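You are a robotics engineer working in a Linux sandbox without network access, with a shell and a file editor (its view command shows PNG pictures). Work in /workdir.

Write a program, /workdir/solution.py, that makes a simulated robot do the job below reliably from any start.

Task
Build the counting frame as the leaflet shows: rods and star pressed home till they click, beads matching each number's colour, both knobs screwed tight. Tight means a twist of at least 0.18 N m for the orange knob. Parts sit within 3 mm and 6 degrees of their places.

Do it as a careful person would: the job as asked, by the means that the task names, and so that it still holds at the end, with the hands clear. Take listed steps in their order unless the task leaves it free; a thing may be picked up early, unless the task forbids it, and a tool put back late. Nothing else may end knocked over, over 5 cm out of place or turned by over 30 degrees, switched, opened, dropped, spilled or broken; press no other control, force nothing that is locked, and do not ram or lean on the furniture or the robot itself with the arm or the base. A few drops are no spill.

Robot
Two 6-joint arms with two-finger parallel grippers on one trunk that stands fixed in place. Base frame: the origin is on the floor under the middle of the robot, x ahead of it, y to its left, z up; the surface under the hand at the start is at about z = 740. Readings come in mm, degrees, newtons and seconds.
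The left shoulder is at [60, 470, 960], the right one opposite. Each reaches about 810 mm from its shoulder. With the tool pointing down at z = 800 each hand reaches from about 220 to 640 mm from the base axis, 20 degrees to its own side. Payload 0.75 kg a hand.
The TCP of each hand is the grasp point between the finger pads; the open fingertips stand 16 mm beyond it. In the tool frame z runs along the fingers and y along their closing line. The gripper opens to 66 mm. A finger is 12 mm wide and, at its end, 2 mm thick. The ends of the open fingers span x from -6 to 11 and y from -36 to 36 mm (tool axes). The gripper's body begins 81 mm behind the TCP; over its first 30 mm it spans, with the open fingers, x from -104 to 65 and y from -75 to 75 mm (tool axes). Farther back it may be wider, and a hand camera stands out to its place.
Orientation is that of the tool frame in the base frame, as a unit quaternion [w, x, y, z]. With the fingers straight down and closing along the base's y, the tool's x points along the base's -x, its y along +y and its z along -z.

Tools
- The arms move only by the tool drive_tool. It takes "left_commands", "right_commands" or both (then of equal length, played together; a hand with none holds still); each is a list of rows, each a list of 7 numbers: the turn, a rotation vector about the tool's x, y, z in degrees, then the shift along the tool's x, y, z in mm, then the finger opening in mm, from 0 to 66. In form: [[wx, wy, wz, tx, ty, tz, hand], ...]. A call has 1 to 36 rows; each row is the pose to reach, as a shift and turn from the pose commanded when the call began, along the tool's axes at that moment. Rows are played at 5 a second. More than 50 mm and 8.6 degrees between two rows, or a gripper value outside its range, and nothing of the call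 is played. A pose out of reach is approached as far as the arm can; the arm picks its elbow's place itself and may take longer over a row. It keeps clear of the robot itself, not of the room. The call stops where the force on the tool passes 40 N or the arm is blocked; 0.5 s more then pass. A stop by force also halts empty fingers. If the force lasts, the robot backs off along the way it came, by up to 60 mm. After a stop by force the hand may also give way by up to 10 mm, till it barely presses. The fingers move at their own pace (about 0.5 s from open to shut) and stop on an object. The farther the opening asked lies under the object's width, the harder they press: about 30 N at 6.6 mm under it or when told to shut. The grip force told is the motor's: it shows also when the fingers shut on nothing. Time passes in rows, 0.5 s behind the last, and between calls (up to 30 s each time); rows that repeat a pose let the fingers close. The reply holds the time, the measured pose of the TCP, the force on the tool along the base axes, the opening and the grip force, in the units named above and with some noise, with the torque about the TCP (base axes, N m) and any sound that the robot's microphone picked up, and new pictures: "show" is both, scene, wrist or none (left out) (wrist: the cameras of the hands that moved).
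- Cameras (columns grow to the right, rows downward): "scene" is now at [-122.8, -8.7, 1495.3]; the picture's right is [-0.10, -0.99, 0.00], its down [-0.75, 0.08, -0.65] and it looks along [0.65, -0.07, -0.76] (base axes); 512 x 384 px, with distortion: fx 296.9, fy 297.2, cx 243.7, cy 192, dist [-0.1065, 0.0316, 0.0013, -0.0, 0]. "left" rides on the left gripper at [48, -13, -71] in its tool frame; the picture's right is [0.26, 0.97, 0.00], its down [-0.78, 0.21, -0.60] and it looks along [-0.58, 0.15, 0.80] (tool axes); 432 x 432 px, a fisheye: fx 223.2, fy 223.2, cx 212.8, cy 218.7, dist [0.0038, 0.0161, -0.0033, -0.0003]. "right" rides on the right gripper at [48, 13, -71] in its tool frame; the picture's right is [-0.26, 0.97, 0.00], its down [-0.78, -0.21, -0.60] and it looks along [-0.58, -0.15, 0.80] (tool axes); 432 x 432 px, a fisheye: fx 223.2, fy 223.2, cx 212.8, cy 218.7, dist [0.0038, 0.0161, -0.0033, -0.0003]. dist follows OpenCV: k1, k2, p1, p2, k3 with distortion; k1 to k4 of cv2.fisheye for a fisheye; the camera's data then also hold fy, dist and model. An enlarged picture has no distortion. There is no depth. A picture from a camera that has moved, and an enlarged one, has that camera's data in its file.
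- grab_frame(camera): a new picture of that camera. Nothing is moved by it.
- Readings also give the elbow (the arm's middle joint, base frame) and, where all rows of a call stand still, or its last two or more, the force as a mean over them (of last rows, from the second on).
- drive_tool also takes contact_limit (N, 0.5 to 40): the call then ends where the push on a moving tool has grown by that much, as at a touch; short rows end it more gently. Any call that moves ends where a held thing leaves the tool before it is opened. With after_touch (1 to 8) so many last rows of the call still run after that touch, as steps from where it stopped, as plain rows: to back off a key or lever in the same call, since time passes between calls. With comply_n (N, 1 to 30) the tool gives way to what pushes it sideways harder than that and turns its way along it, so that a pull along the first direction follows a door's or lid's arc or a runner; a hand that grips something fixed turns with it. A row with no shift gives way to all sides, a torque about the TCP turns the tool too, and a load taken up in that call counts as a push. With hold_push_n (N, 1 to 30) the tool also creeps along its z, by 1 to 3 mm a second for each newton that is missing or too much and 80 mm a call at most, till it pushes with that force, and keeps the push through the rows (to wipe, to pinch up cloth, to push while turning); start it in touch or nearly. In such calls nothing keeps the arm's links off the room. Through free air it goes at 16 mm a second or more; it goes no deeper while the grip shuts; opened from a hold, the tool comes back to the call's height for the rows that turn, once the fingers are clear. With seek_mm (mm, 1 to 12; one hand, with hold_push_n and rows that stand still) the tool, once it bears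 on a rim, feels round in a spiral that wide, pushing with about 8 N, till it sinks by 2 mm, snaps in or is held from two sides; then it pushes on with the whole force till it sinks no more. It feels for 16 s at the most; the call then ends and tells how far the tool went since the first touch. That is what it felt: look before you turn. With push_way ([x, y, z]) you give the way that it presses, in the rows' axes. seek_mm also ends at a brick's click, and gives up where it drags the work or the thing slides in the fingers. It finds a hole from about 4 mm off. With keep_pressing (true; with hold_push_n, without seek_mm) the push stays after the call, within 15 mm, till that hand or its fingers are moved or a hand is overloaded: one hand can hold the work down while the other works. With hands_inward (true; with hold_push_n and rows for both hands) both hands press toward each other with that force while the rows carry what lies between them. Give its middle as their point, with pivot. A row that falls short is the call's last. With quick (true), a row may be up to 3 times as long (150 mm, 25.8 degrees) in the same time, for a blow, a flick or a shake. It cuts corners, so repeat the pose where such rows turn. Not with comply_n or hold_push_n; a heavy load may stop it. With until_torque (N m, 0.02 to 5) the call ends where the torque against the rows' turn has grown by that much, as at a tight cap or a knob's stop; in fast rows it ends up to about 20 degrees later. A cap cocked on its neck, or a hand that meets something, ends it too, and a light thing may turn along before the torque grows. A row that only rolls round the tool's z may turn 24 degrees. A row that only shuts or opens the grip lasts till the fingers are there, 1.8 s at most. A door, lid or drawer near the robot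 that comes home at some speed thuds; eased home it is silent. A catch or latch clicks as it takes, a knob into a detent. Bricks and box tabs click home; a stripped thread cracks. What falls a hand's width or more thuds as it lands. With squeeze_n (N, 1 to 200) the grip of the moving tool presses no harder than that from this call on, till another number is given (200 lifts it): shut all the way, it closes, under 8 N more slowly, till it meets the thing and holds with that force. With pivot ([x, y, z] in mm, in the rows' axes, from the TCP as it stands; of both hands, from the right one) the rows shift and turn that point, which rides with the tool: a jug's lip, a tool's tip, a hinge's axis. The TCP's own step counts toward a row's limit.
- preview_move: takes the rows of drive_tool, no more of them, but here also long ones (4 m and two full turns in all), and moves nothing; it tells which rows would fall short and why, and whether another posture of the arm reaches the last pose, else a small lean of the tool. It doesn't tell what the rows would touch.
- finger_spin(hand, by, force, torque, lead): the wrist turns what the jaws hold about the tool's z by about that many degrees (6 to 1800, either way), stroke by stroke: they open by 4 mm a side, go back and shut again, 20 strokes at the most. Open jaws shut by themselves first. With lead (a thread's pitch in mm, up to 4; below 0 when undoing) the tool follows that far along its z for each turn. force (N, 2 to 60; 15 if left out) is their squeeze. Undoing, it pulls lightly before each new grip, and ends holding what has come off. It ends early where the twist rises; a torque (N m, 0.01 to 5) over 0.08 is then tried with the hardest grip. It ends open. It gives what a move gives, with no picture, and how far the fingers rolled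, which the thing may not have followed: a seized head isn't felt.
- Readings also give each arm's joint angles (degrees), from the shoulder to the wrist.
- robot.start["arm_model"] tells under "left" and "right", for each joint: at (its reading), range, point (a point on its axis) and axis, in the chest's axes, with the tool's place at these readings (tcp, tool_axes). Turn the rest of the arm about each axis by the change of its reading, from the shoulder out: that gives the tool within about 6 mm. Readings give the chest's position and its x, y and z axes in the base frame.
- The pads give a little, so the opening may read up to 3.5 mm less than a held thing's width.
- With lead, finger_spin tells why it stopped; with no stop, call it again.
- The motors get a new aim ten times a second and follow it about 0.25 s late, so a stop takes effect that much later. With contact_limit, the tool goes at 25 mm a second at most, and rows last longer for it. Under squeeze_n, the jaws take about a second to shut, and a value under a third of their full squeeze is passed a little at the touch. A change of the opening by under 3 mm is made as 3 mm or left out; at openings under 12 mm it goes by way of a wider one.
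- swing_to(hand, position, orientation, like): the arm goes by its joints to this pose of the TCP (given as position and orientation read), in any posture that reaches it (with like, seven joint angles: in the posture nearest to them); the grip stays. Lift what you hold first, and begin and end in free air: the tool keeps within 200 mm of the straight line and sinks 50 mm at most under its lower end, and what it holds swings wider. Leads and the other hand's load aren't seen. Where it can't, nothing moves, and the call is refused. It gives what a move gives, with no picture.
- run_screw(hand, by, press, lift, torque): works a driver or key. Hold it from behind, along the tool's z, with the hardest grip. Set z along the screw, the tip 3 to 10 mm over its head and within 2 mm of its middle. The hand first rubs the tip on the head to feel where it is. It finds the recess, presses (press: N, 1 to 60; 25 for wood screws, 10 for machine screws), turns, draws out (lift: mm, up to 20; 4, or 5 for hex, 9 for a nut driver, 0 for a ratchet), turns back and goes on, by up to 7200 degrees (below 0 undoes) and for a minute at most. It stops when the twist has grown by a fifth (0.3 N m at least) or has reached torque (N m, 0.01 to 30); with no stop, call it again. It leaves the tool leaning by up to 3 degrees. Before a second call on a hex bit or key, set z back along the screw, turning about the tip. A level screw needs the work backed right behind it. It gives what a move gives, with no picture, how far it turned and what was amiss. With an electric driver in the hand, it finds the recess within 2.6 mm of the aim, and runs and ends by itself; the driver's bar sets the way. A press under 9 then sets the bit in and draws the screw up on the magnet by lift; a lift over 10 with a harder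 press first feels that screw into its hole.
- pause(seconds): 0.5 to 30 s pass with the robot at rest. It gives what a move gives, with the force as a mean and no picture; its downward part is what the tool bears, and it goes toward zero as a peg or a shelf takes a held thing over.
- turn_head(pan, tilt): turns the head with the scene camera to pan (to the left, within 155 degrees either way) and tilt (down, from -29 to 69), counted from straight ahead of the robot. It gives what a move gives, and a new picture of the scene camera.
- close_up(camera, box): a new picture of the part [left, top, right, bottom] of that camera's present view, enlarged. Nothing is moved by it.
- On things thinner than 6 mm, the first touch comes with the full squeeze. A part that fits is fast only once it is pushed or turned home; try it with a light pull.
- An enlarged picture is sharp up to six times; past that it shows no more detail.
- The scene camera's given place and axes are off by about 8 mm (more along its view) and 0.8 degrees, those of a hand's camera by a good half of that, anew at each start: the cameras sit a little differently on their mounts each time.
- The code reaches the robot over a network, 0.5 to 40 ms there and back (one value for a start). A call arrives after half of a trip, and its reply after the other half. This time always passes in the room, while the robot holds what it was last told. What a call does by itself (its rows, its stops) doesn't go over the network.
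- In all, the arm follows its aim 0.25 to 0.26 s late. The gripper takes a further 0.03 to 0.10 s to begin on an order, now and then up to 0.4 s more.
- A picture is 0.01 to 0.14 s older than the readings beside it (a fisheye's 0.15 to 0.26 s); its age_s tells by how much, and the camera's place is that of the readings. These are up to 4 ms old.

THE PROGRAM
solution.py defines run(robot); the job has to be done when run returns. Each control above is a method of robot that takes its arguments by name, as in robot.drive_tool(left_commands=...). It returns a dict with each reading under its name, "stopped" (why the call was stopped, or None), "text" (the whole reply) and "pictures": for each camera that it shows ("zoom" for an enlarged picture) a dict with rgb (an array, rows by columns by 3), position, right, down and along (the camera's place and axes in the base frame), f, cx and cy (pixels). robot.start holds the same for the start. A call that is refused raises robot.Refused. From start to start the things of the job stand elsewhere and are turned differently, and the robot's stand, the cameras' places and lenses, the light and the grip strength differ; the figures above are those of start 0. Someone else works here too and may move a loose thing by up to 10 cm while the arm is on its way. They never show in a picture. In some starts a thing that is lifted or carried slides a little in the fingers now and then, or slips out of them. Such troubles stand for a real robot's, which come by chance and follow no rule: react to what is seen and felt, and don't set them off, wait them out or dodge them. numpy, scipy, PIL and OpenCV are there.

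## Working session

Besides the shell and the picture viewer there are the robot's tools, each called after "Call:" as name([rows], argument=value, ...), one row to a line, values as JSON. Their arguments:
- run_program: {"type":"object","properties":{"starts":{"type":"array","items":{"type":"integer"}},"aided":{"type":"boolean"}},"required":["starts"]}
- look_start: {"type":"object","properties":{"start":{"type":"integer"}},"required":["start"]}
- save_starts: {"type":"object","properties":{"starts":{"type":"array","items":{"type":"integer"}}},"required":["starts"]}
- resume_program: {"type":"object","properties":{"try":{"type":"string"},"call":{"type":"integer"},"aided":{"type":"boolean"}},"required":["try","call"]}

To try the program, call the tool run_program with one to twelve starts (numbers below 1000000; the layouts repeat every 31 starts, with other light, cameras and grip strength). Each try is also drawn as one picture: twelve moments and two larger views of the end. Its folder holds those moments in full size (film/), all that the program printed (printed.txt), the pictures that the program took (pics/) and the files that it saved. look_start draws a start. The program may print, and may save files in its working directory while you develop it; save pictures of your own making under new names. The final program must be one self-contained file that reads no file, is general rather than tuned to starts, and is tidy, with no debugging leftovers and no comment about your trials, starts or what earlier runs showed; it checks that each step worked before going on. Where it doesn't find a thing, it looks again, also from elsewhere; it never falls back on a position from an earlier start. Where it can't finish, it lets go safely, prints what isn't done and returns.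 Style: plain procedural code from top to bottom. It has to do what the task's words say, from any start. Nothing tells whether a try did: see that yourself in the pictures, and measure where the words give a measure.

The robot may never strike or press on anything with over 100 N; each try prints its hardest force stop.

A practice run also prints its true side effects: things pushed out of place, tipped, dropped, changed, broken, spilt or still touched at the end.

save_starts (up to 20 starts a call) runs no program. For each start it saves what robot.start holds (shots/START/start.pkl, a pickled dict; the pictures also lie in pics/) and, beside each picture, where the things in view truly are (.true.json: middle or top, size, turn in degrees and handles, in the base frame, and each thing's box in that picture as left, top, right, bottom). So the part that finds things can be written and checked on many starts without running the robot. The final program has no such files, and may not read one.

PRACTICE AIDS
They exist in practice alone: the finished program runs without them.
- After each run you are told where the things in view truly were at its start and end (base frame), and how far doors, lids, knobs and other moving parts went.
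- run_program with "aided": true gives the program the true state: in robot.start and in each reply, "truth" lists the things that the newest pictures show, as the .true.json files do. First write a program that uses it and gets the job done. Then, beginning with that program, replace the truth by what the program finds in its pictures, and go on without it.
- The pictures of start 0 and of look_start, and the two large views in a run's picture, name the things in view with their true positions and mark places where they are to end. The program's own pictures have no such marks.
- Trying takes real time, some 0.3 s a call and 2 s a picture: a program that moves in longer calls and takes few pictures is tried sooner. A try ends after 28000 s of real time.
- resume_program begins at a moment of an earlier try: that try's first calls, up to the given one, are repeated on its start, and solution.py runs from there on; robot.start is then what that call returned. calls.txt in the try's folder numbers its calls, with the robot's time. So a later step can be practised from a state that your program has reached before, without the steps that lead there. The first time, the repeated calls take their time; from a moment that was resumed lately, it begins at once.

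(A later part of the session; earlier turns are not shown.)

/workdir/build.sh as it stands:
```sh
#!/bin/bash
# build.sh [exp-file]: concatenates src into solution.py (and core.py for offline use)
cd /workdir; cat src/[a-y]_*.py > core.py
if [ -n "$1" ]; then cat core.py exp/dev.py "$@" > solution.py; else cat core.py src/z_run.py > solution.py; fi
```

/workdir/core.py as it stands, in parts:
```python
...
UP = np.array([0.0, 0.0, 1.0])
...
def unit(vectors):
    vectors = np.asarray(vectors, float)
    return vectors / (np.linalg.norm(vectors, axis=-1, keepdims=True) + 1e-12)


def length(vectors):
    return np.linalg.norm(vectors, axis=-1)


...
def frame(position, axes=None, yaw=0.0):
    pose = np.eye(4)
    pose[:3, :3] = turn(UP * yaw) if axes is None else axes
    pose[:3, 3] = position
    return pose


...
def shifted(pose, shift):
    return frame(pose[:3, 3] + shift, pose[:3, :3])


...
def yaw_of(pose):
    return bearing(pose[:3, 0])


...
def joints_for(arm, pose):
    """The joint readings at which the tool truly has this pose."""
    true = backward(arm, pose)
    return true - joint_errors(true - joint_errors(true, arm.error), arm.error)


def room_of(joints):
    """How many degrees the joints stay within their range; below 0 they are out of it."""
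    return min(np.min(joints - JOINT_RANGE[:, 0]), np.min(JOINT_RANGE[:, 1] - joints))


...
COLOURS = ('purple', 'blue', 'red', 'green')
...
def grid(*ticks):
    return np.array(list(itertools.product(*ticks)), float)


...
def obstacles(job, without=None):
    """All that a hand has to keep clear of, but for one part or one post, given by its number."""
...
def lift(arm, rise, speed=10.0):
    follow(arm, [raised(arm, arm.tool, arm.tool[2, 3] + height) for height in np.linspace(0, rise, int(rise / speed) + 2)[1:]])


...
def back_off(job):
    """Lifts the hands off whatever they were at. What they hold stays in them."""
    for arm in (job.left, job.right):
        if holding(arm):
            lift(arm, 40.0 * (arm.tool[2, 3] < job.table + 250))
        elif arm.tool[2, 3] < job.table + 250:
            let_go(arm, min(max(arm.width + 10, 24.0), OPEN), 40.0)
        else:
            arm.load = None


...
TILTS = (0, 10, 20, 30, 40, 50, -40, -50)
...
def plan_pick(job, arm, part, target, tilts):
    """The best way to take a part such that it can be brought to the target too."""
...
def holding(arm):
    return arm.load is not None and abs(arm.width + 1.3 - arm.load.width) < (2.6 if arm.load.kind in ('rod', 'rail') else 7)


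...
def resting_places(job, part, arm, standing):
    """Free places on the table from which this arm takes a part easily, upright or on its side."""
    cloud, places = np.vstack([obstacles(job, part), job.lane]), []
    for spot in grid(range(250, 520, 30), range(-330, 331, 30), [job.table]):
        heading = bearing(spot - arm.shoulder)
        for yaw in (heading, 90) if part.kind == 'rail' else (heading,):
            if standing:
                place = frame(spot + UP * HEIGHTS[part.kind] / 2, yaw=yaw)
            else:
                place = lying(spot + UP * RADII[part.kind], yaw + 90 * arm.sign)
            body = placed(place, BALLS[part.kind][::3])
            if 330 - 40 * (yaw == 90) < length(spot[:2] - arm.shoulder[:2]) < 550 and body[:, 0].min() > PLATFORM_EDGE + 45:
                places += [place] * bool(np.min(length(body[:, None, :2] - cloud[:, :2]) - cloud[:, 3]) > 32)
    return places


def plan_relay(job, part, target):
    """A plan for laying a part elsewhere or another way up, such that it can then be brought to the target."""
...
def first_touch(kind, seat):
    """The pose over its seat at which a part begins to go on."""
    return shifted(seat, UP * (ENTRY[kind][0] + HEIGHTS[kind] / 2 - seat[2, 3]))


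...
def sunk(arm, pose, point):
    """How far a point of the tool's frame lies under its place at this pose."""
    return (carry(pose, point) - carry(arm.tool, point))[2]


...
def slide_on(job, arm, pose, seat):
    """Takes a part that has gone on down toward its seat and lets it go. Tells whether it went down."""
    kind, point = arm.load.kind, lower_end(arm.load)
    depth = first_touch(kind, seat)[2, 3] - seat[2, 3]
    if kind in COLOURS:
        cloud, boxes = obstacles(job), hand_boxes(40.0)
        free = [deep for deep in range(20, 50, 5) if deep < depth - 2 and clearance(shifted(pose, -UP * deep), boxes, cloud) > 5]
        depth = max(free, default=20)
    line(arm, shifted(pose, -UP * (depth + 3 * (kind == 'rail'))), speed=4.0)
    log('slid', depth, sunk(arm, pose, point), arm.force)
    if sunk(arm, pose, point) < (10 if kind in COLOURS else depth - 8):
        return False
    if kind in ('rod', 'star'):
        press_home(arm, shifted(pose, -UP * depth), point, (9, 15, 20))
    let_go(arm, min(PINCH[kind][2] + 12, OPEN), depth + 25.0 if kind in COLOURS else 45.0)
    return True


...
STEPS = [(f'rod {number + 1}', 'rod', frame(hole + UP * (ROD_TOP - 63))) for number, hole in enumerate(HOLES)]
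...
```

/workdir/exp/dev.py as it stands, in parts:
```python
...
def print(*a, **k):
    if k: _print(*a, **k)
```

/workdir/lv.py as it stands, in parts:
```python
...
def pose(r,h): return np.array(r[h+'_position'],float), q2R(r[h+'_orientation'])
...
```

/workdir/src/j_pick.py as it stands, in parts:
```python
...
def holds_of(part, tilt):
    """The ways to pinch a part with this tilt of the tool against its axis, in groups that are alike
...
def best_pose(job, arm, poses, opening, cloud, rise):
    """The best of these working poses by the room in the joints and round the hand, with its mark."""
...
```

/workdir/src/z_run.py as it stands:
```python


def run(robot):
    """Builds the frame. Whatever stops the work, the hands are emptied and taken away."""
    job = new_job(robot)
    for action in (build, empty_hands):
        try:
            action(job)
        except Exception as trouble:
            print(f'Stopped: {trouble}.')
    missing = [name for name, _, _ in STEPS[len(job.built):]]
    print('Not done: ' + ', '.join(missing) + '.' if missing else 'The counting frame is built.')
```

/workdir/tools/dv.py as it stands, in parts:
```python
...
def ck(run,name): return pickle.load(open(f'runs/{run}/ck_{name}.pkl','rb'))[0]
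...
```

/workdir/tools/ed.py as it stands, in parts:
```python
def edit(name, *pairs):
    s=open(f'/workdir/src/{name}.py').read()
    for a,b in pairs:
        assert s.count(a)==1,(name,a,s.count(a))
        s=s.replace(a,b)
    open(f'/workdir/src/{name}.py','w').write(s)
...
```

```bash
cd /workdir && cat src/b_motion.py src/i_drag.py; cat tools/dv.py tools/ed.py tools/held4.py tools/held5.py
```

```text
# ---------------------------------------------------------------- moving

CAMERA_PLACE = np.array([48.0, 13.0, -71.0])
OPEN, SHUT = 66.0, 0.0
STIFFNESS = np.array([2.5, 4.0, 5.5, 1.2, 2.3, 0.6])


def read_pose(reply, side):
    w, x, y, z = reply[side + '_orientation']
    return frame(reply[side + '_position'], Rotation.from_quat([x, y, z, w]).as_matrix())


def picture_pose(picture):
    axes = np.array([picture['right'], picture['down'], picture['along']], float).T
    return frame(picture['position'], Rotation.from_matrix(axes).as_matrix())


def new_arm(robot, side):
    start, sign = robot.start, 1 if side == 'left' else -1
    tool, camera = read_pose(start, side), picture_pose(start['pictures'][side])
    mount = frame(CAMERA_PLACE * [1, -sign, 1], tool[:3, :3].T @ camera[:3, :3])
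    shoulder = np.add(start['chest position'], start['arm_model'][side]['point'][1]).round()
    arm = Record(robot=robot, side=side, sign=sign, shoulder=shoulder, mount=mount, error=np.zeros(21),
                 bias=tool[:3, 3] - (camera @ inverse(mount))[:3, 3], lens=start['pictures'][side],
                 balance=None, command=tool, adrift=False, opening=OPEN, load=None, clicked=False)
    note(arm, start)
    return arm


def note(arm, reply):
    """Keeps what a reply tells about the arm."""
    arm.reply, arm.still = reply, False
    arm.joints = backward(arm, shifted(read_pose(reply, arm.side), -arm.bias))
    arm.tool = true_tool(arm, arm.joints)
    arm.width = reply[arm.side + '_opening']
    arm.force = np.array(reply[arm.side + '_ft_force'])
    arm.clicked |= bool(re.search(r'heard:.*(snap|click)', reply.get('text', '')))


def droop(arm, joints):
    """How far each joint hangs under its command, and how far friction holds it back either way."""
    frames = links(arm, joints)
    reach = length(0.7 * frames[4][:2, 3] + 0.3 * frames[6][:2, 3] - arm.shoulder[:2])
    hang = np.array([0.0, 0.0033 * reach - 0.33, 0.4, 0.0, 0.05, 0.0])
    return hang, np.array([0.15, 0.4 + 0.52 * hang[1], 0.42, 0.2, 0.28, 0.15])


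def play(arm, commands, opening=None, **options):
    """Commands these joint postures, one a row, with rows put in where a step is too long."""
    arm.opening = arm.opening if opening is None else opening
    poses = [arm.command]
    for joints in commands:
        last = poses[-1]
        step = step_between(last, forward(arm, joints))
        rolling = length(step[:3]) + length(np.cross(step[3:], last[:3, 2])) < 1e-4
        count = int(max(length(step[:3]) / 48, length(step[3:]) / (23.5 if rolling else 8.3))) + 1
        poses += [stepped(last, step * (index + 1) / count) for index in range(count)]
    for first in range(1, len(poses), 36):
        moves = [inverse(arm.command) @ pose for pose in poses[first:first + 36]]
        rows = [[*map(float, turn_of(move)), *map(float, move[:3, 3]), float(arm.opening)] for move in moves]
        reply = arm.robot.drive_tool(**{arm.side + '_commands': rows}, **options)
        note(arm, reply)
        if reply['stopped'] or 'out of reach' in reply['text']:
            arm.command, arm.adrift = forward(arm, rest_command(arm, arm.joints)), True
            return reply['stopped']
        arm.command = poses[first + len(moves) - 1]
    return None


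def rest_command(arm, joints):
    """The command under which the arm stays at these joints without straining."""
    return joints - droop(arm, joints)[0]


def follow(arm, path, opening=None):
    """Moves through these joint postures, with each joint led by its friction."""
    commands, last = [], arm.joints
    for joints in path:
        hang, friction = droop(arm, joints)
        commands.append(joints - hang + friction * np.clip((joints - last) / 0.1, -1, 1))
        last = joints
    stopped = play(arm, commands + [commands[-1], rest_command(arm, last)], opening)
    if stopped:
        raise Mishap(stopped)


def line(arm, *poses, speed=25.0):
    """Moves the tool straight from pose to pose, by this many mm a row."""
    path, last = [], arm.tool
    for pose in poses:
        step = step_between(last, pose)
        count = int(max(length(step[:3]) / speed, length(step[3:]) / 6.0)) + 1
        path += [joints_for(arm, stepped(last, step * (index + 1) / count)) for index in range(count)]
        last = pose
    if min(room_of(joints) for joints in path) < min(room_of(arm.joints) - 2, -6):
        raise Mishap(f'the {arm.side} hand has no straight way to its goal')
    follow(arm, path)


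def swing(arm, pose):
    """Goes to a pose by the joints, in free air, and tells whether it could. After this the
    commanded pose is known exactly, which it is not once a move has been stopped."""
    joints = rest_command(arm, joints_for(arm, pose))
    command = forward(arm, joints)
    x, y, z, w = Rotation.from_matrix(command[:3, :3]).as_quat()
    like = np.insert(joints * [-arm.sign, 1, 1, -arm.sign, 1, -arm.sign], 2, 0.0)
    try:
        reply = arm.robot.swing_to(hand=arm.side, position=command[:3, 3].tolist(),
                                   orientation=[float(w), float(x), float(y), float(z)], like=like.tolist())
    except arm.robot.Refused:
        return False
    note(arm, reply)
    arm.command, arm.adrift = command, bool(reply['stopped'])
    return not arm.adrift


def wait(arm):
    """Waits till the arm has come to rest, as pictures are older than their readings."""
    for _ in range(4):
        if arm.still:
            break
        before = arm.tool
        note(arm, arm.robot.pause(seconds=0.5))
        arm.still = length(arm.tool[:3, 3] - before[:3, 3]) < 0.8


def parked(arm):
    return frame([250, arm.sign * 430, TABLE + 320], tool_axes(0))


# ---------------------------------------------------------------- bringing the base within reach
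# The base is too far off for upright work and too heavy to lift. Drawn by a post, it follows like a trailer.

TRAILER, WORKING_PLACE = 225.0, 285 - 10j
PULLS = grid((0, 1), range(0, 360, 15), (20, 45, 80, 130, 190))


def spots(states, points):
    """Where points of the base's top lie for states of x, y and yaw, as complex numbers."""
    middles = (states[..., 0] + 1j * states[..., 1])[..., None]
    return middles + np.exp(1j * np.radians(states[..., 2:])) * (points[..., 0] + 1j * points[..., 1])


def pulled(states, pulls, share=1.0):
    """The states after pulls of post, heading and distance."""
    post = (POSTS[:, 0] + 1j * POSTS[:, 1])[pulls[..., 0].astype(int)]
    yaw, heading = np.radians(states[..., 2]), np.radians(pulls[..., 1])
    skew = wrap(yaw + np.angle(post) - heading, 2 * np.pi)
    turned = yaw + 2 * np.arctan(np.tan(skew / 2) * np.exp(-share * pulls[..., 2] / TRAILER)) - skew
    way = share * pulls[..., 2] * np.exp(1j * heading)
    middle = states[..., 0] + 1j * states[..., 1] + way + post * (np.exp(1j * yaw) - np.exp(1j * turned))
    return np.stack([middle.real, middle.imag, np.degrees(turned)], -1)


def crowding(states, cloud):
    """How far the base, with a margin round it, reaches into things or beyond the free part of the table."""
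    local = (cloud[:, 0] + 1j * cloud[:, 1] - spots(states, np.zeros((1, 2)))) * np.exp(-1j * np.radians(states[..., 2:]))
    depth = np.minimum(BASE_HALF[0] - np.abs(local.real), BASE_HALF[1] - np.abs(local.imag)) + cloud[:, 3] + 12
    corners = spots(states, grid([-1, 1], [-1, 1]) * BASE_HALF[:2]).real
    return np.maximum.reduce([depth.max(-1, initial=0), 215 - corners.min(-1), corners.max(-1) - LEAFLET_EDGE])


def astray(states):
    """How far the base's ends are from standing across the table at the working place."""
    ends = spots(states, POSTS * [1, 0, 0]) - WORKING_PLACE
    return np.minimum(*(np.abs(ends - way * 1j * POSTS[:, 0]).max(-1) for way in (1, -1)))


def free_arms(job):
    return [arm for arm in (job.left, job.right) if not arm.load]


def plan_pull(job):
    """The first of the few pulls that best bring the base to the working place."""
    cloud = np.vstack([job.rims[::2], *(placed(part.pose, BALLS[part.kind])[::5] for part in job.loose)])
    states, firsts, costs, best = job.placements[-1][None], np.zeros(1, int), np.zeros(1), []
    cloud = cloud[(np.abs(cloud[:, 1]) < 420) & (cloud[:, 2] < job.table + BASE_HEIGHT + 10)]
    for depth in range(5):
        before, pull = np.divmod(np.arange(len(states) * len(PULLS)), len(PULLS))
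        after = pulled(states[before], PULLS[pull])
        hitch = np.stack([spots(state, POSTS[PULLS[pull, 0].astype(int), None])[:, 0] for state in (states[before], after)])
        reach = np.min([np.abs(hitch - complex(*arm.shoulder[:2])).max(0) for arm in free_arms(job)], 0)
        swung = np.abs(after[:, 2] - states[before, 2])
        cost = costs[before] + 14 + 0.03 * PULLS[pull, 2] + 0.15 * np.maximum(reach - 620, 0) + 0.3 * swung * (swung > 25)
        order = np.argsort(np.where((reach < 715) & (swung < 36), cost + astray(after), np.inf))[:1500]
        order = order[(reach[order] < 715) & (swung[order] < 36)]
        start = crowding(states, cloud)[before[order]]
        for share in (0.33, 0.67, 1.0):
            partway = pulled(states[before[order]], PULLS[pull[order]], share)
            cost[order] += 1.5 * np.maximum(crowding(partway, cloud) - start * (1 - share), 0)
        order = order[np.argsort(cost[order] + astray(after[order]))]
        order = order[np.sort(np.unique(np.round(after[order] / [20, 20, 8]), axis=0, return_index=True)[1])][:120]
        if not len(order):
            break
        states, firsts, costs = after[order], (pull[order] if depth == 0 else firsts[before[order]]), cost[order]
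        best += zip(costs + 3 * np.maximum(astray(states) - 12, 0), firsts)
    if not best:
        raise Stuck('neither post of the base is within reach')
    return PULLS[min(best)[1]]


def plan_post_grip(job, pull):
    """The arm and the poses at which it takes the post and lets it go."""
    number, way = int(pull[0]), level(pull[1]) * pull[2]
    post, cloud, plans = carry(job.base, POSTS[number]), obstacles(job, number), []
    own, swung = placed(frame(post), POST_BALLS), pulled(job.placements[-1], pull)[2] - job.placements[-1][2]
    for arm, tilt, height in itertools.product(free_arms(job), (0, 15, 30, 45), (35, 50, 65, 82)):
        if length(post[:2] - arm.shoulder[:2]) > 760:
            continue
        for axes in pinches(arm, post, tilt):
            start = frame(post + UP * height, axes)
            end = frame(start[:3, 3] + way, turn(UP * swung) @ axes)
            mark = ease(arm, [start, end, shifted(start, UP * (160 - height)), shifted(end, UP * (160 - height))])
            mark += 3 * abs(axes[:, 1] @ unit(way)) - height / 25
            if mark > max([plan[0] for plan in plans], default=-60):
                room = min(clearance(start, hand_boxes(40), cloud), clearance(start, hand_boxes(40)[8:], own))
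                plans += [(mark + 1.5 * min(room - 6, 0), arm, start, end)] * bool(room > 0)
    if not plans:
        raise Stuck('no hand can take the base by a post')
    return max(plans, key=lambda plan: plan[0])[1:]


def pull_base(job, pull):
    """Makes one pull, unless the post is no longer where it was seen."""
    arm, start, end = plan_post_grip(job, pull)
    make_way(job, arm)
    rise = job.base[2, 3] + 160 - start[2, 3]
    travel(job, arm, shifted(start, UP * rise), 40.0)
    tip = job.base @ frame(POSTS[int(pull[0])] + UP * STUD_TOP)
    post = fitted([look(job, arm, carry(tip, [[0, 0, 0], [0, 0, -50]]), 20)], 'post', tip, [5, 5, 1, 1, 1, 0.1], (7, 4, 2.5, 1.5, 1))
    log('post', arm.side, 'support', post.support, 'shift', post.pose[:3, 3] - tip[:3, 3], 'joints', arm.joints)
    if post.support < 0.3:
        return
    shift = (post.pose[:3, 3] - tip[:3, 3]) * [1, 1, 0]
    settle(arm, shifted(start, shift), np.zeros(3), 2.5, rise=rise)
    set_grip(arm, SHUT)
    log('grip', arm.width, arm.reply[arm.side + '_grasp_force'])
    if 12 < arm.width < 22:
        line(arm, shifted(end, shift), speed=10.0)
        log('pulled', step_between(shifted(end, shift), arm.tool), arm.width, arm.force)
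    let_go(arm, 40.0, rise)


def bring_base(job):
    """Draws the base till it stands across the table at the working place. Tells whether it is near enough to that."""
    mishaps, distances = 0, []
    for _ in range(16):
        distances.append(astray(job.placements[-1]))
        stalled = distances[-1] < 115 and min(distances[:-4], default=np.inf) < distances[-1] + 10
        if distances[-1] < 24 or stalled or mishaps == 3:
            break
        pull = plan_pull(job)
        log('state', job.placements[-1], 'pull', pull, 'expect', pulled(job.placements[-1], pull))
        try:
            pull_base(job, pull)
        except Mishap as mishap:
            print(f'While drawing the base: {mishap}.')
            log('MISHAP', mishap)
            mishaps += 1
            back_off(job)
        find_base(job)
    return astray(job.placements[-1]) < 125


def in_lane(job, part, width):
    """Whether a part lies before the base, within this width of its way or of the working place."""
    body, goal = placed(part.pose, BALLS[part.kind])[:, :2], np.array([WORKING_PLACE.real, WORKING_PLACE.imag])
    gaps = distance_to_segments(body, np.array([job.base[:2, 3], goal - [0, 55]]), np.array([goal, goal + [0, 55]]))
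    return np.any((gaps < width) & (body[:, 0] < job.base[0, 3]))


def refine_errors(job):
    """Refines the calibration on the base at the working place, unless the views disagree."""
    sure = len(job.sightings)
    for arm in free_arms(job):
        sight_base(job, arm, ((300, 0, 15, 0), (300, 30, 20, 50), (300, -30, 20, -40)))
        swing(arm, parked(arm))
    if calibrate(job) > 2.5:
        del job.sightings[sure:]
        calibrate(job)
        find_base(job)
    log('calibration', job.placements[-1], job.table)
import sys; sys.path.insert(0,'/workdir')
import pickle, cv2, numpy as np
from core import *
np.set_printoptions(precision=2,suppress=True,linewidth=200)
def montage(ims,cols,out='view/a.png',sc=1.0,tags=None):
    H=max(i.shape[0] for i in ims); W=max(i.shape[1] for i in ims); t=[]
    for k,i in enumerate(ims):
        c=np.zeros((H,W,3),np.uint8); c[:i.shape[0],:i.shape[1]]=np.clip(i,0,255)
        if sc!=1: c=cv2.resize(c,None,fx=sc,fy=sc,interpolation=cv2.INTER_CUBIC if sc>1 else cv2.INTER_AREA)
        if tags: cv2.putText(c,str(tags[k]),(3,12),0,0.45,(0,0,0),3); cv2.putText(c,str(tags[k]),(3,12),0,0.45,(255,255,0),1)
        t.append(c)
    while len(t)%cols: t.append(np.zeros_like(t[0]))
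    cv2.imwrite(out,np.vstack([np.hstack(t[i:i+cols]) for i in range(0,len(t),cols)])[:,:,::-1])
S14=(3,7,8,10,12,14,16,17)
def d14(s): return pickle.load(open(f'runs/014_start{s}/d.pkl','rb'))
def overlay(view,parts,sc=1):
    im=np.clip(view.image,0,255).astype(np.uint8)
    if sc!=1: im=cv2.resize(im,None,fx=sc,fy=sc,interpolation=cv2.INTER_CUBIC)
    for part in parts:
        if part is None: continue
        for P,T,k in part.shape(carry(inverse(part.pose),view.pose[:3,3])):
            if not len(P): continue
            P=carry(part.pose,P); n,d,f,sh,px=find_edges(view,P,T@part.pose[:3,:3].T,k,1.0)
            for uv,g in zip((project(view,P)+.5)*sc-.5,f&(abs(d)<2.5*np.hypot(.12,.4*px))):
                if abs(uv).max()<3000: cv2.circle(im,tuple(np.round(uv*16).astype(int)),12,(0,255,255) if g else (255,0,255),-1,cv2.LINE_AA,4)
    return im
def job14(s):
    D=d14(s); job=Record(table=740.,empty_holes=[0,1,2,3],scene=Record(side='scene',balance=None,error=np.zeros(6),given=picture_pose(D['scene']),lens=D['scene']))
    for h in('left','right'): setattr(job,h,Record(side=h,balance=None,error=np.zeros(21),**D[h]))
    V=D['views']; V=[V[1],V[0]]+V[2:]
    views=[new_view(getattr(job,v['tag'] if v['tag'] in('left','right') else 'scene'),v['raw'],v['focal'],v['centre'],v['pose'],v['joints']) for v in V]
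    T=D['truth'][0]+(D['truth'][1] or [])
    return job,views,T
def labels(view):
    im=np.clip(view.image*0.4,0,255).astype(np.uint8)
    for k,c in dict(purple=(200,0,255),blue=(0,80,255),red=(255,0,0),green=(0,255,0),orange=(255,140,0),yellow=(255,255,0)).items(): im[painted(view.image,k)]=c
    return im
def lv(run,n):
    d=pickle.load(open(f'runs/{run}/v/{n}.pkl','rb')); d['image']=cv2.imdecode(d.pop('png'),1).astype(np.float32); return Record(number=n,**d)
def lvs(run):
    import os
    return sorted(int(f[:-4]) for f in os.listdir(f'runs/{run}/v'))
def ck(run,name): return pickle.load(open(f'runs/{run}/ck_{name}.pkl','rb'))[0]
def fits(run,name='fits'):
    out=[]
    try:
        with open(f'runs/{run}/{name}.pkl','rb') as f:
            while True: out.append(pickle.load(f))
    except (EOFError,FileNotFoundError): pass
    return out
def show(run,ns,cols=4,sc=.8):
    F=fits(run); ims=[]
    for n in ns:
        v=lv(run,n); G=sorted([f for f in F if f[0]==n],key=lambda f:-f[4]); G=list({g[1]:g for g in G[::-1]}.values()) if v.side!='scene' else G; ims.append(overlay(v,[new_part(shape_of(k),P,[1]*6) for m,k,_,P,s in G]+[new_part(lambda e,S=S:S,P,[1]*6) for m,P,S in fits(run,'frames') if m==n]))
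    montage(ims,cols,sc=sc,tags=ns)
if __name__=='__main__':
    import sys; run=sys.argv[1]; a=sys.argv[2:]
    ns=[int(x) for x in a] if a and a[0].isdigit() else [n for n in lvs(run) if lv(run,n).side!='scene' and n>50][-int(a[0][1:]) if a else -12:]
    show(run,ns,min(4 if len(ns)<13 else 6,len(ns)),1.0 if len(ns)<4 else .7 if len(ns)<13 else .5); print(ns)
def edit(name, *pairs):
    s=open(f'/workdir/src/{name}.py').read()
    for a,b in pairs:
        assert s.count(a)==1,(name,a,s.count(a))
        s=s.replace(a,b)
    open(f'/workdir/src/{name}.py','w').write(s)
def between(name,a,b,new):
    s=open(f'/workdir/src/{name}.py').read(); i=s.index(a); j=s.index(b,i) if b else len(s)
    open(f'/workdir/src/{name}.py','w').write(s[:i]+new+s[j:])
import sys; sys.path.insert(0,'/workdir/tools'); sys.path.insert(0,'/workdir')
from dv import *
import glob,re,os,core
def cases():
    out=[]
    for d in sorted(glob.glob('runs/04[01578]_*')+glob.glob('runs/049_*')+glob.glob('runs/05[0-9]_*')):
        r=d[5:]
        if not os.path.exists(d+'/log.txt'): continue
        F={f[0]:f for f in fits(r) if f[1]=='tip'}
        for l in open(d+'/log.txt'):
            m=re.match(r'\[(\d+) \d+s\] load rod plain support (\S+) (\d+) step \[(.*?)\]',l)
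            if m and int(m[1]) in F:
                n=int(m[1]); step=np.array(m[4].split(),float); v=lv(r,n); pose=inverse(v.tool)@F[n][3]
                grip=frame(pose[:3,3]-step[:3],turn(step[3:]).T@pose[:3,:3]); v.pose=inverse(v.tool)@v.pose
                if abs(grip[2,2])>.6: out.append(Record(run=r,n=n,view=v,grip=grip,pose=pose,support=float(m[2])))
    return out
def tipgap(a,b): return length(carry(a,-63*UP)-carry(b,-63*UP))
def evaluate(C,fn):
    bad=[]
    for c in C:
        g=fn(c.view,Record(kind='rod',grip=c.grip))
        s=fitted([c.view],'tip',g,[0.2,0.5,0.2,0.7,1,0.7],(1.5,1,1),48.0); c.new=s
        if tipgap(s.pose,c.pose)>1.5 or s.support<.6: bad.append((c.run[1:3]+':'+c.run[9:],c.n,round(c.support,2),round(float(s.support),2),round(float(tipgap(s.pose,c.pose)),1),round(float(tipgap(s.pose,c.grip)),1)))
    return bad
import sys; sys.path.insert(0,'/workdir/tools')
from held4 import *
def truths():
    """cases followed by a clean insertion; c.err = how much lower the true tip was than estimated"""
    C=[c for c in cases() if c.run!='045_start8']; L={}
    for c in C:
        lines=L.setdefault(c.run,open(f'runs/{c.run}/log.txt').read().split('\n')); c.err=None
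        i=[k for k,l in enumerate(lines) if l.startswith(f'[{c.n} ') and 'load rod' in l][0]; last=None; snap=False
        for l in lines[i+1:]:
            if 'load rod' in l or 'CHECKPOINT' in l or 'MISHAP' in l or 'on top' in l: break
            if 'snap' in l: snap=True
            m=re.search(r'slid 18.0 (\S+)',l)
            if m: last=18-float(m[1]); c.slid=last
            m=re.search(r'press \d+ \[(.*?)\]',l)
            if m: last=-float(m[1].split()[2])
            if snap and last is not None and ('press' in l or 'slid' in l): c.err=last; break
        c.tilt=np.degrees(np.arctan2(-c.grip[0,2],-c.grip[2,2]))
        c.slide=(c.pose[:3,3]-c.grip[:3,3])@c.grip[:3,2]
    return C
if __name__=='__main__':
    C=truths(); G=[c for c in C if c.err is not None]; print(len(C),len(G))
    for t in range(-50,51,10):
        g=[c for c in G if abs(c.tilt-t)<5]
        if g: print(t,len(g),' '.join(f'{c.slide:.0f}/{c.err:.0f}' for c in sorted(g,key=lambda c:c.slide)))
```

```bash
cd /workdir && cp -r src src_052 && python3 - <<'E'
import sys; sys.path.insert(0,'tools')
from ed import *
edit('k_place',("""    if sunk(arm, pose, point) < (10 if kind in COLOURS else depth - 8):
        return False""","""    if sunk(arm, pose, point) < (10 if kind in COLOURS else depth - 8) and not arm.clicked:
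        return False"""))
edit('h_search',('''What they hold stays in them."""''','''What they hold stays in them, unless it has clicked home."""'''),
 ("        if holding(arm):\n            lift(arm, 40.0 *","        if holding(arm) and not arm.clicked:\n            lift(arm, 40.0 *"))
E
./build.sh >/dev/null; cat src/g_survey.py | sed -n 1,140p; ls runs | grep -E '^(041|048|051)' | head -40; ls runs/051_start30 | head -20
```

```text
# ---------------------------------------------------------------- what lies on the table
# Obstacles are rows of balls: x, y, z and radius.

TILES = ((545, 0), (545, -340), (545, 340), (330, -260), (330, 260), (330, 0))
PLATFORM_EDGE, PLATFORM_TOP, LEAFLET_EDGE, TRAY_DEPTH = 180.0, 835.0, 715.0, 312.0


def balls(points, radius):
    points = np.reshape(points, (-1, 3))
    return np.c_[points, np.full(len(points), radius)]


def grid(*ticks):
    return np.array(list(itertools.product(*ticks)), float)


def balls_of(kind):
    if kind == 'rod':
        return balls(grid([0], [0], np.linspace(-59, 59, 21)), 4.0)
    if kind == 'rail':
        return balls(np.vstack([grid(np.linspace(-129, 129, 31), [-8, 8], [0]), UP * 9]), 6.2)
    half = HEIGHTS[kind] / 2 - 3
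    return balls([ring(UP * height, RADII[kind] - 3, 14)[0] for height in (-half, 0, half)], 3.2)


BALLS = {kind: balls_of(kind) for kind in HEIGHTS}
BLOCK_BALLS = balls(grid(np.linspace(-138, 138, 24), np.linspace(-53, 53, 10), [-7]), 7.5)
POST_BALLS = np.vstack([balls(grid([0], [0], np.arange(5, 92, 7)), 9.5), balls(grid([0], [0], np.arange(95, 114, 6)), 4.5)])
SHOULDER_BALLS = balls([ring([60, side, height], 75, 20)[0] for side in (470, -470) for height in range(850, 1000, 25)], 15.0)
LANE = balls(grid(range(230, 460, 20), range(-150, 131, 20), [TABLE]), 10.0)


def placed(pose, cloud):
    return np.c_[carry(pose, cloud[:, :3]), cloud[:, 3]]


def obstacles(job, without=None):
    """All that a hand has to keep clear of, but for one part or one post, given by its number."""
    clouds = [SHOULDER_BALLS, job.rims, job.holder, placed(job.base, BLOCK_BALLS)]
    clouds += [placed(job.base @ frame(post), POST_BALLS) for number, post in enumerate(POSTS) if number != without]
    clouds += [placed(job.base @ part.pose, BALLS[part.kind]) for part in job.built if part is not without]
    clouds += [placed(part.pose, BALLS[part.kind]) for part in job.loose if part is not without]
    return np.vstack(clouds)


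def tray_rims(job, views):
    """The rims of the white trays, from the near part of the table as seen from above."""
    cell = 4.0
    xs, ys = np.arange(230, 600, cell), np.arange(-620, 620, cell)
    places = grid(xs, ys, [job.table + 17]).reshape(len(xs), len(ys), 3)
    white = np.zeros(places.shape[:2], np.uint8)
    for view in views:
        colours = sample(view.image, project(view, places))
        white |= in_picture(view, project(view, places)) & (colours[..., 2] > 0.8 * colours[..., 0]) & (colours.min(-1) > 75)
    rims, white = [np.zeros((0, 4))], cv2.morphologyEx(white, cv2.MORPH_OPEN, np.ones((3, 3)))
    for contour in cv2.findContours(white, cv2.RETR_EXTERNAL, cv2.CHAIN_APPROX_SIMPLE)[0]:
        corners = cv2.boxPoints(cv2.minAreaRect(contour))[:, ::-1] * cell + [xs[0], ys[0]]
        one, other = np.c_[corners[np.argsort(corners[:, 0])[:2]], np.full(2, job.table + 11)]
        if cv2.contourArea(contour) * cell ** 2 > 8000 and 150 < length(other - one) < 320:
            across = unit(other - one)
            back = np.cross(across, UP) * np.sign(across[1])
            corners = np.array([one, other, other, one]) + 7 * np.outer([1, -1, -1, 1], across)
            corners += np.outer([9, 9, TRAY_DEPTH, TRAY_DEPTH], back)
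            rims += [balls(np.linspace(start, end, 32), 7.0) for start, end in zip(corners, np.roll(corners, 1, 0))]
    return np.vstack(rims)


def in_line(view, points, cloud, margin):
    """The share of these points that a view shows within a margin of the balls of a cloud."""
    scale = length(cloud[:, :3] - view.pose[:3, 3]) / view.focal
    gaps = length(project(view, np.reshape(points, (-1, 1, 3))) - project(view, cloud[:, :3])) * scale - cloud[:, 3]
    return np.mean(gaps.min(1, initial=np.inf) < margin)


def on_the_frame(job, view, part):
    """Whether what looks like a part is rather something of the frame itself, or the rods' holder."""
    if part.kind == 'rail':
        blocks = [job.holder] + [placed(job.base, BLOCK_BALLS)] * bool(job.empty_holes)
        return any(in_line(view, carry(part.pose, RAIL_HOLES), block, 4.0) > 0.45 for block in blocks)
    alike = [placed(job.base @ seat, BALLS[kind]) for _, kind, seat in STEPS[:len(job.built) + 1] if kind == part.kind]
    if part.kind == 'rod':
        alike += [placed(job.base @ frame(post), POST_BALLS) for post in POSTS]
        if upright(part):
            alike = [np.vstack([*alike, placed(job.base, BLOCK_BALLS)])]
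        elif part.support < 0.45:
            alike.append(job.holder + [0, 0, 0, 12])
    points = placed(part.pose, BALLS['rod'])[:, :3] if part.kind == 'rod' else part.pose[:3, 3]
    return any(in_line(view, points, cloud, 7.0) > 0.6 for cloud in alike)


def believable(job, view, parts):
    """Those of these parts that lie loose, but for any at a place where a hand has looked for it in vain."""
    return [part for part in parts if part.pose[0, 3] < LEAFLET_EDGE + 10 and not on_the_frame(job, view, part)
            and all(other.kind != part.kind or length(other.pose[:3, 3] - part.pose[:3, 3]) > 12 for other in job.phantoms)]


def distinct(parts):
    """These parts with the clearest first, and each only once."""
    kept = []
    for part in sorted(parts, key=lambda part: -part.support * min(part.count, 40)):
        if all(length(part.pose[:3, 3] - other.pose[:3, 3]) > 20 for other in kept):
            kept.append(part)
    return kept


def loose_parts(job, views, kind):
    """The loose parts of a kind that these views of one camera show, but for fallen rods."""
    if kind == 'rail':
        return believable(job, views[0], rails_in_views(job, views))
    return [part for view in views
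            for part in believable(job, view, standing_rods(job, view) if kind == 'rod' else painted_parts(job, view, kind))]


def head_views(job):
    return [look(job, job.scene, grid([x - 175, x + 185], [y - 175, y + 175], [job.table, job.table + 60])) for x, y in TILES]


def note_holder(job):
    """Takes the holder to lie under the row of standing rods, once all four are seen."""
    rods = np.array([part.pose[:3, 3] for part in job.loose if part.kind == 'rod' and upright(part)])
    if len(rods) == 4 and length(rods - rods.mean(0)).max() < 85:
        way = np.linalg.svd(rods - rods.mean(0))[2][0]
        middle = np.append(rods.mean(0)[:2], job.table + HOLDER_TOP - 8)
        job.holder = balls(middle + grid(np.arange(-92, 93, 11.5), [-8, 8]) @ [way, np.cross(UP, way)], 8.5)


def survey(job):
    """Looks the whole table over with the head's camera and notes the loose parts and the trays."""
    views = head_views(job)
    job.rims, job.loose = tray_rims(job, views), []
    for kind, count in {'rod': 4, 'rail': 1, 'knob': 2, 'star': 1, 'purple': 1, 'blue': 2, 'red': 3, 'green': 4}.items():
        count -= sum(part.kind == kind for part in [*job.built, job.left.load, job.right.load] if part)
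        job.loose += distinct(loose_parts(job, views, kind))[:count] if count else []
    note_holder(job)
    log('survey', [(p.kind, *p.pose[:3, 3].round().astype(int).tolist(), round(p.pose[2, 2].item(), 1), round(float(p.support), 2)) for p in job.loose])
041_start0
041_start1
041_start12
041_start13
041_start14
041_start15
041_start18
041_start19
041_start3
041_start7
041_start8
041_start9
048_start31
048_start32
048_start33
048_start34
048_start35
048_start36
048_start37
048_start38
048_start39
048_start40
048_start41
048_start42
051_start14
051_start22
051_start23
051_start30
calls.txt
ck_lane115.pkl
ck_rod_1.pkl
film
film.png
fits.pkl
log.txt
pics
printed.txt
solution.py
v
```

```bash
cd /workdir && nproc && cat > tools/relay_test.py <<'E'
import sys; sys.path.insert(0,'/workdir/tools'); sys.path.insert(0,'/workdir')
from dv import *
import core, glob, time, copy
core.log=lambda *a:None
from multiprocessing import Pool
RUNS=[d[5:] for d in sorted(glob.glob('runs/04[18]_*')+glob.glob('runs/051_*')) if glob.glob(d+'/ck_rod_1.pkl')]
def decide(job,kind,target):
    parts=[p for p in job.loose if p.kind==kind]
    plans=[plan_pick(job,arm,part,target,(0,) if kind=='knob' else TILTS) for part in parts for arm in (job.left,job.right) if length(part.pose[:2,3]-arm.shoulder[:2])<780]
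    plan=max(plans+[Record(mark=-np.inf)],key=lambda p:p.mark)
    nearest=min(parts,key=lambda p:p.pose[0,3])
    relay,spot=plan_relay(job,nearest,target) if plan.mark<-2 else (plan,None)
    return plan,relay,spot,nearest
def one(a):
    run,seed=a
    job=ck(run,'rod_1'); rng=np.random.default_rng(seed)
    x,y,dy=rng.uniform(266,305),rng.uniform(-30,12),rng.uniform(-9,9)
    yaw=yaw_of(job.base); yaw=(90 if yaw>0 else -90)+dy
    job.base=frame([x,y,job.base[2,3]],yaw=yaw); out=[]; t0=time.time()
    for n in (14,15,16,17):
        _,kind,seat=STEPS[n]
        job.built=[Record(kind=k,pose=s) for _,k,s in STEPS[:n]]
        job.loose=[p for p in job.loose if p.kind in [k for _,k,_ in STEPS[n:]]]
        if not any(p.kind==kind for p in job.loose): out.append(f'{kind}:none'); continue
        target=job.base@first_touch(kind,seat)
        plan,relay,spot,nearest=decide(job,kind,target)
        if relay.mark-4>plan.mark:
            nearest.pose=spot
            p2,r2,s2,_=decide(job,kind,target)
            out.append(f'{kind}:R{relay.mark:.0f}@{spot[0,3]:.0f},{spot[1,3]:.0f}{"" if abs(spot[2,2])>.7 else "L"}>{p2.mark:.0f}'+(f'/R{r2.mark:.0f}' if r2.mark-4>p2.mark else '')); plan=p2
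        else: out.append(f'{kind}:{plan.mark:.0f}')
        if hasattr(plan,'part'): job.loose=[p for p in job.loose if p is not plan.part]
    return f'{run[1:3]}:{run[9:]} {x:.0f},{y:.0f},{yaw:.0f} '+' '.join(out)+f' {time.time()-t0:.0f}s'
if __name__=='__main__':
    k=int(sys.argv[1]) if len(sys.argv)>1 else 1
    with Pool(4) as p:
        for r in p.imap(one,[(r,i*10+j) for i,r in enumerate(RUNS) for j in range(k)]): print(r,flush=True)
E
time OMP_NUM_THREADS=1 OPENBLAS_NUM_THREADS=1 python3 tools/relay_test.py 1
```

```text
2
41:0 291,-19,-98 rail:2 knob:R0@430,90>6 knob:6 star:5 3s
41:1 303,-21,-84 rail:5 knob:R-0@430,90>6 knob:6 star:5 3s
41:12 277,-11,-97 rail:6 knob:R2@400,60>6 knob:6 star:5 3s
41:13 275,-12,83 rail:2 knob:6 knob:R3@400,60>6 star:3 2s
41:14 294,-1,-82 rail:3 knob:R1@400,60>6 knob:6 star:4 3s
41:15 297,5,91 rail:6 knob:6 knob:R3@400,60>6 star:5 2s
41:18 279,-29,-98 rail:-3 knob:R1@400,60>6 knob:6 star:5 4s
41:19 281,0,-93 rail:-2 knob:R2@400,60>6 knob:6 star:5 2s
41:3 295,-29,82 rail:6 knob:6 knob:R2@430,90>6 star:5 2s
41:7 281,-1,-90 rail:6 knob:R2@400,60>6 knob:6 star:5 2s
41:8 299,-5,-94 rail:6 knob:R-0@430,90>6 knob:6 star:3 2s
41:9 302,-8,-86 rail:2 knob:R-1@430,90>6 knob:6 star:4 3s
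48:31 299,-28,-94 rail:1 knob:R0@430,90>6 knob:6 star:5 3s
48:32 284,-27,-93 rail:5 knob:R1@400,60>6 knob:6 star:4 3s
48:33 292,-4,-86 rail:6 knob:R1@430,90>6 knob:6 star:5 3s
48:34 266,9,95 rail:-5 knob:6 knob:R5@370,30>6 star:4 5s
48:35 288,-5,-93 rail:5 knob:R1@430,90>6 knob:6 star:4 3s
48:36 297,10,-84 rail:5 knob:R0@430,90>6 knob:6 star:5 3s
48:37 288,-2,-89 rail:5 knob:R1@400,60>6 knob:6 star:5 3s
48:38 287,-27,-81 rail:5 knob:R2@400,60>6 knob:6 star:5 3s
48:39 291,-2,-98 rail:6 knob:R-0@430,90>6 knob:6 star:3 3s
48:40 294,-1,-92 rail:5 knob:R0@430,90>6 knob:6 star:4 3s
48:41 301,-22,-83 rail:4 knob:R0@430,90>6 knob:6 star:5 3s
48:42 266,-8,97 rail:4 knob:6 knob:R5@370,30>6 star:5 2s
51:14 292,-29,-95 rail:4 knob:R1@430,90>6 knob:6 star:4 3s
51:22 274,-2,-98 rail:5 knob:R3@400,60>6 knob:6 star:5 2s
51:23 302,-1,-86 rail:5 knob:R-0@430,90>6 knob:6 star:4 2s
51:30 281,5,-90 rail:6 knob:R2@400,60>6 knob:6 star:5 2s
real	0m19.970s
user	0m38.378s
sys	0m0.363s
```

```bash
cd /workdir && cat > /tmp/t.py <<'E'
import sys; sys.path.insert(0,'/workdir/tools')
from relay_test import *
for j in range(12): print(one(('051_start30',1000+j)))
job=ck('051_start30','rod_1'); print([(p.kind,p.pose[:3,3].round(),p.pose[2,2].round(1)) for p in job.loose if p.kind in('knob','star','rail')]); print(job.base[:3,3],yaw_of(job.base))
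import matplotlib; matplotlib.use('Agg'); import matplotlib.pyplot as plt
c=obstacles(job); plt.figure(figsize=(9,6)); plt.scatter(-c[:,1],c[:,0],s=4); plt.axis('equal'); plt.grid(); plt.savefig('view/a.png',dpi=80)
E
python3 /tmp/t.py; cat runs/052_start61/printed.txt | head
```

```text
51:30 286,-5,-91 rail:6 knob:R2@400,60>6 knob:6 star:5 1s
51:30 290,-29,-96 rail:6 knob:R-25@430,-150L>-49/R3 knob:R1@430,-150>6 star:5 3s
51:30 281,-15,-86 rail:6 knob:R2@400,60>6 knob:6 star:5 1s
51:30 273,-19,-90 rail:6 knob:R3@400,60>6 knob:6 star:5 1s
51:30 266,-25,-97 rail:6 knob:R3@400,60>6 knob:6 star:5 1s
51:30 269,9,-94 rail:6 knob:R3@400,60>6 knob:6 star:5 1s
51:30 279,-5,-94 rail:6 knob:R2@400,60>6 knob:6 star:5 1s
51:30 269,4,-87 rail:6 knob:R3@400,60>6 knob:6 star:5 1s
51:30 273,4,-95 rail:6 knob:R3@400,60>6 knob:6 star:5 1s
51:30 268,-16,-98 rail:6 knob:R3@400,60>6 knob:6 star:5 1s
51:30 270,-7,-82 rail:6 knob:R3@400,60>6 knob:6 star:5 1s
51:30 277,-6,-95 rail:6 knob:R3@400,60>6 knob:6 star:5 1s
[('rail', array([ 340., -269.,  749.]), np.float64(1.0)), ('knob', array([ 566., -389.,  755.]), np.float64(1.0)), ('knob', array([ 465., -412.,  755.]), np.float64(1.0)), ('star', array([ 626., -414.,  751.]), np.float64(1.0))]
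[279.59 -11.99 770.28] -84.26345637350201
While making room: the rail is not where it was.
At the knob: no hand can take the knob as it lies.
At the knob: no hand can take the knob as it lies.
At the knob: no hand can take the knob as it lies.
At the knob: no hand can take the knob as it lies.
At the knob: no hand can take the knob as it lies.
At the knob: no hand can take the knob as it lies.
At the knob: no hand can take the knob as it lies.
At the knob: no hand can take the knob as it lies.
Stopped: the knob could not be put in place.Traceback (most recent call last):
  File "/tmp/t.py", line 5, in <module>
    import matplotlib; matplotlib.use('Agg'); import matplotlib.pyplot as plt
    ^^^^^^^^^^^^^^^^^
ModuleNotFoundError: No module named 'matplotlib'
```

```bash
cd /workdir && python3 - <<'E'
import sys; sys.path.insert(0,'tools')
from ed import *
edit('j_pick',("""    for spot in grid(range(250, 520, 30), range(-330, 331, 30), [job.table]):
""","""    stride, margin = (30, 32) if part.kind == 'rail' else (15, 26)
    for spot in grid(range(250, 520, stride), range(-330, 331, stride), [job.table]):
"""),
("< 550 and body[:, 0].min()","< 560 and body[:, 0].min()"),
("- cloud[:, 3]) > 32)","- cloud[:, 3]) > margin)"))
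E
./build.sh >/dev/null; sed -i 's/Pool(4)/Pool(2)/; s/rng.uniform(266,305)/rng.uniform(280,310)/' tools/relay_test.py; cat > /tmp/t.py <<'E'
import sys; sys.path.insert(0,'/workdir/tools')
from relay_test import *
for j in range(16): print(one(('051_start30',1000+j)))
E
export OMP_NUM_THREADS=1 OPENBLAS_NUM_THREADS=1; python3 /tmp/t.py;  python3 tools/relay_test.py 1
```

```text
51:30 296,-5,-91 rail:6 knob:R2@415,45>6 knob:6 star:5 2s
51:30 298,-29,-96 rail:6 knob:R2@430,60>6 knob:6 star:5 1s
51:30 291,-15,-86 rail:6 knob:R2@400,45>6 knob:6 star:5 2s
51:30 286,-19,-90 rail:6 knob:R3@415,45>6 knob:6 star:5 1s
51:30 280,-25,-97 rail:6 knob:R3@400,30>5 knob:6 star:5 1s
51:30 282,9,-94 rail:6 knob:R3@400,30>5 knob:6 star:5 1s
51:30 290,-5,-94 rail:6 knob:R3@415,45>6 knob:6 star:5 2s
51:30 282,4,-87 rail:6 knob:R3@400,30>5 knob:6 star:5 1s
51:30 285,4,-95 rail:6 knob:R3@415,45>6 knob:6 star:5 1s
51:30 282,-16,-98 rail:6 knob:R3@415,45>6 knob:6 star:5 1s
51:30 283,-7,-82 rail:6 knob:R3@400,30>6 knob:6 star:5 1s
51:30 289,-6,-95 rail:6 knob:R3@415,45>6 knob:6 star:5 1s
51:30 289,3,-95 rail:6 knob:R3@415,45>6 knob:6 star:5 1s
51:30 304,-27,-87 rail:6 knob:R2@415,45>6 knob:6 star:5 1s
51:30 293,-5,-83 rail:6 knob:R2@400,30>5 knob:6 star:5 1s
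51:30 291,-5,-87 rail:6 knob:R2@415,45>6 knob:6 star:5 1s
41:0 299,-19,-98 rail:2 knob:R1@430,60>6 knob:6 star:5 1s
41:1 309,-21,-84 rail:5 knob:R1@415,45>5 knob:6 star:5 2s
41:12 288,-11,-97 rail:6 knob:R3@415,45>6 knob:6 star:5 1s
41:13 287,-12,83 rail:2 knob:6 knob:R4@400,30>6 star:3 1s
41:14 302,-1,-82 rail:3 knob:R2@415,45>6 knob:6 star:4 2s
41:15 304,5,91 rail:6 knob:6 knob:R3@415,45>6 star:5 1s
41:18 290,-29,-98 rail:-3 knob:R2@415,45>5 knob:6 star:5 2s
41:19 291,0,-93 rail:-2 knob:R3@415,45>5 knob:6 star:5 2s
41:3 302,-29,82 rail:6 knob:6 knob:R4@415,45>6 star:5 1s
41:7 291,-1,-90 rail:6 knob:R3@415,45>6 knob:6 star:5 1s
41:8 305,-5,-94 rail:6 knob:R1@430,60>6 knob:6 star:3 2s
41:9 308,-8,-86 rail:2 knob:R1@430,60>6 knob:6 star:4 2s
48:31 306,-28,-94 rail:1 knob:R1@430,60>6 knob:6 star:5 2s
48:32 294,-27,-93 rail:5 knob:R2@415,45>6 knob:6 star:4 2s
48:33 300,-4,-86 rail:6 knob:R1@415,45>6 knob:6 star:5 2s
48:34 280,9,95 rail:-5 knob:6 knob:R5@385,15>5 star:4 2s
48:35 297,-5,-93 rail:5 knob:R2@415,45>6 knob:6 star:4 2s
48:36 304,10,-84 rail:5 knob:R2@415,45>5 knob:6 star:5 2s
48:37 297,-2,-89 rail:5 knob:R2@415,45>6 knob:6 star:5 2s
48:38 296,-27,-81 rail:5 knob:R2@415,45>6 knob:6 star:5 2s
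48:39 299,-2,-98 rail:6 knob:R1@430,60>6 knob:6 star:3 2s
48:40 302,-1,-92 rail:5 knob:R1@415,45>5 knob:6 star:4 2s
48:41 307,-22,-83 rail:4 knob:R2@415,45>5 knob:6 star:5 2s
48:42 280,-8,97 rail:4 knob:6 knob:R5@385,15>5 star:5 1s
51:14 300,-29,-95 rail:4 knob:R1@430,60>6 knob:6 star:4 2s
51:22 286,-2,-98 rail:5 knob:R3@415,45>6 knob:6 star:5 1s
51:23 308,-1,-86 rail:5 knob:R1@430,60>6 knob:6 star:4 2s
51:30 292,5,-90 rail:6 knob:R2@415,45>6 knob:6 star:5 1s
```

```bash
cd /workdir && export OMP_NUM_THREADS=1 OPENBLAS_NUM_THREADS=1; cat > /tmp/t2.py <<'E'
import sys; sys.path.insert(0,'/workdir/tools')
from relay_test import *
job=ck('051_start30','rod_1'); job.loose=[]; job.rims=job.rims[:0]
holds=[h for g,_ in holds_of(Record(kind='knob',pose=np.eye(4)),0) for h in g]
for arm in (job.left,):
  for d in range(520,600,8):
    way=unit(np.array([355,-425,0.])); place=frame(np.r_[arm.shoulder[:2],751]+d*way)
    m,p=best_pose(job,arm,[place@h for h in holds],46,obstacles(job),45); print(d,round(m,1),joints_for(arm,p).round(),round(room_of(joints_for(arm,shifted(p,45*UP))),1))
E
python3 /tmp/t2.py; sed -i 's/< 560 and body/< 550 and body/' src/j_pick.py; ./build.sh >/dev/null; python3 /tmp/t.py;  python3 tools/relay_test.py 1 | awk '{print $1,$2,$4,$5}' | paste - - 
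```

```text
520 2.9 [-49.  47.  73.  -1.  61.  -4.] 23.1
528 2.9 [-49.  49.  70.  -1.  63.  -4.] 21.5
536 2.9 [-49.  50.  67.  -1.  64.  -4.] 19.9
544 2.9 [-49.  52.  64.  -1.  66.  -4.] 18.1
552 2.9 [-49.  54.  60.  -1.  68.  -4.] 16.3
560 2.5 [-49.  56.  56.  -1.  70.  -4.] 14.3
568 2.0 [-49.  58.  52.  -1.  72.  -4.] 12.1
576 1.4 [-49.  60.  48.  -1.  74.  -4.] 9.7
584 0.8 [-49.  63.  43.  -1.  77.  -4.] 7.0
592 -5.5 [-49.  66.  36.  -1.  80.  -4.] 3.6
51:30 296,-5,-91 rail:6 knob:R1@430,75>6 knob:6 star:5 2s
51:30 298,-29,-96 rail:6 knob:R1@430,75>6 knob:6 star:5 2s
51:30 291,-15,-86 rail:6 knob:R2@400,45>6 knob:6 star:5 2s
51:30 286,-19,-90 rail:6 knob:R2@400,45>6 knob:6 star:5 1s
51:30 280,-25,-97 rail:6 knob:R2@400,45>6 knob:6 star:5 1s
51:30 282,9,-94 rail:6 knob:R2@400,45>6 knob:6 star:5 2s
51:30 290,-5,-94 rail:6 knob:R2@415,60>6 knob:6 star:5 2s
51:30 282,4,-87 rail:6 knob:R2@400,45>6 knob:6 star:5 1s
51:30 285,4,-95 rail:6 knob:R2@400,45>6 knob:6 star:5 1s
51:30 282,-16,-98 rail:6 knob:R2@400,45>6 knob:6 star:5 1s
51:30 283,-7,-82 rail:6 knob:R2@400,45>6 knob:6 star:5 2s
51:30 289,-6,-95 rail:6 knob:R2@415,60>6 knob:6 star:5 2s
51:30 289,3,-95 rail:6 knob:R2@415,60>6 knob:6 star:5 1s
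51:30 304,-27,-87 rail:6 knob:R1@430,75>6 knob:6 star:5 1s
51:30 293,-5,-83 rail:6 knob:R2@400,60>6 knob:6 star:5 2s
51:30 291,-5,-87 rail:6 knob:R2@415,60>6 knob:6 star:5 2s
41:0 299,-19,-98 knob:R1@430,75>6 knob:6	41:1 309,-21,-84 knob:R1@415,60>6 knob:6
41:12 288,-11,-97 knob:R2@415,60>6 knob:6	41:13 287,-12,83 knob:6 knob:R4@400,45>6
41:14 302,-1,-82 knob:R1@415,60>6 knob:6	41:15 304,5,91 knob:6 knob:R3@415,60>6
41:18 290,-29,-98 knob:R1@415,60>6 knob:6	41:19 291,0,-93 knob:R2@415,60>6 knob:6
41:3 302,-29,82 knob:6 knob:R3@415,60>6	41:7 291,-1,-90 knob:R2@415,60>6 knob:6
41:8 305,-5,-94 knob:R1@430,75>6 knob:6	41:9 308,-8,-86 knob:R1@430,75>6 knob:6
48:31 306,-28,-94 knob:R1@430,75>6 knob:6	48:32 294,-27,-93 knob:R2@415,60>6 knob:6
48:33 300,-4,-86 knob:R1@430,75>6 knob:6	48:34 280,9,95 knob:6 knob:R5@400,45>6
48:35 297,-5,-93 knob:R1@415,60>6 knob:6	48:36 304,10,-84 knob:R1@415,60>6 knob:6
48:37 297,-2,-89 knob:R1@415,60>6 knob:6	48:38 296,-27,-81 knob:R2@400,60>6 knob:6
48:39 299,-2,-98 knob:R1@430,75>6 knob:6	48:40 302,-1,-92 knob:R1@415,60>6 knob:6
48:41 307,-22,-83 knob:R1@430,75>6 knob:6	48:42 280,-8,97 knob:6 knob:R4@385,30>6
51:14 300,-29,-95 knob:R1@430,75>6 knob:6	51:22 286,-2,-98 knob:R2@415,60>6 knob:6
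51:23 308,-1,-86 knob:R1@430,75>6 knob:6	51:30 292,5,-90 knob:R2@415,60>6 knob:6
```

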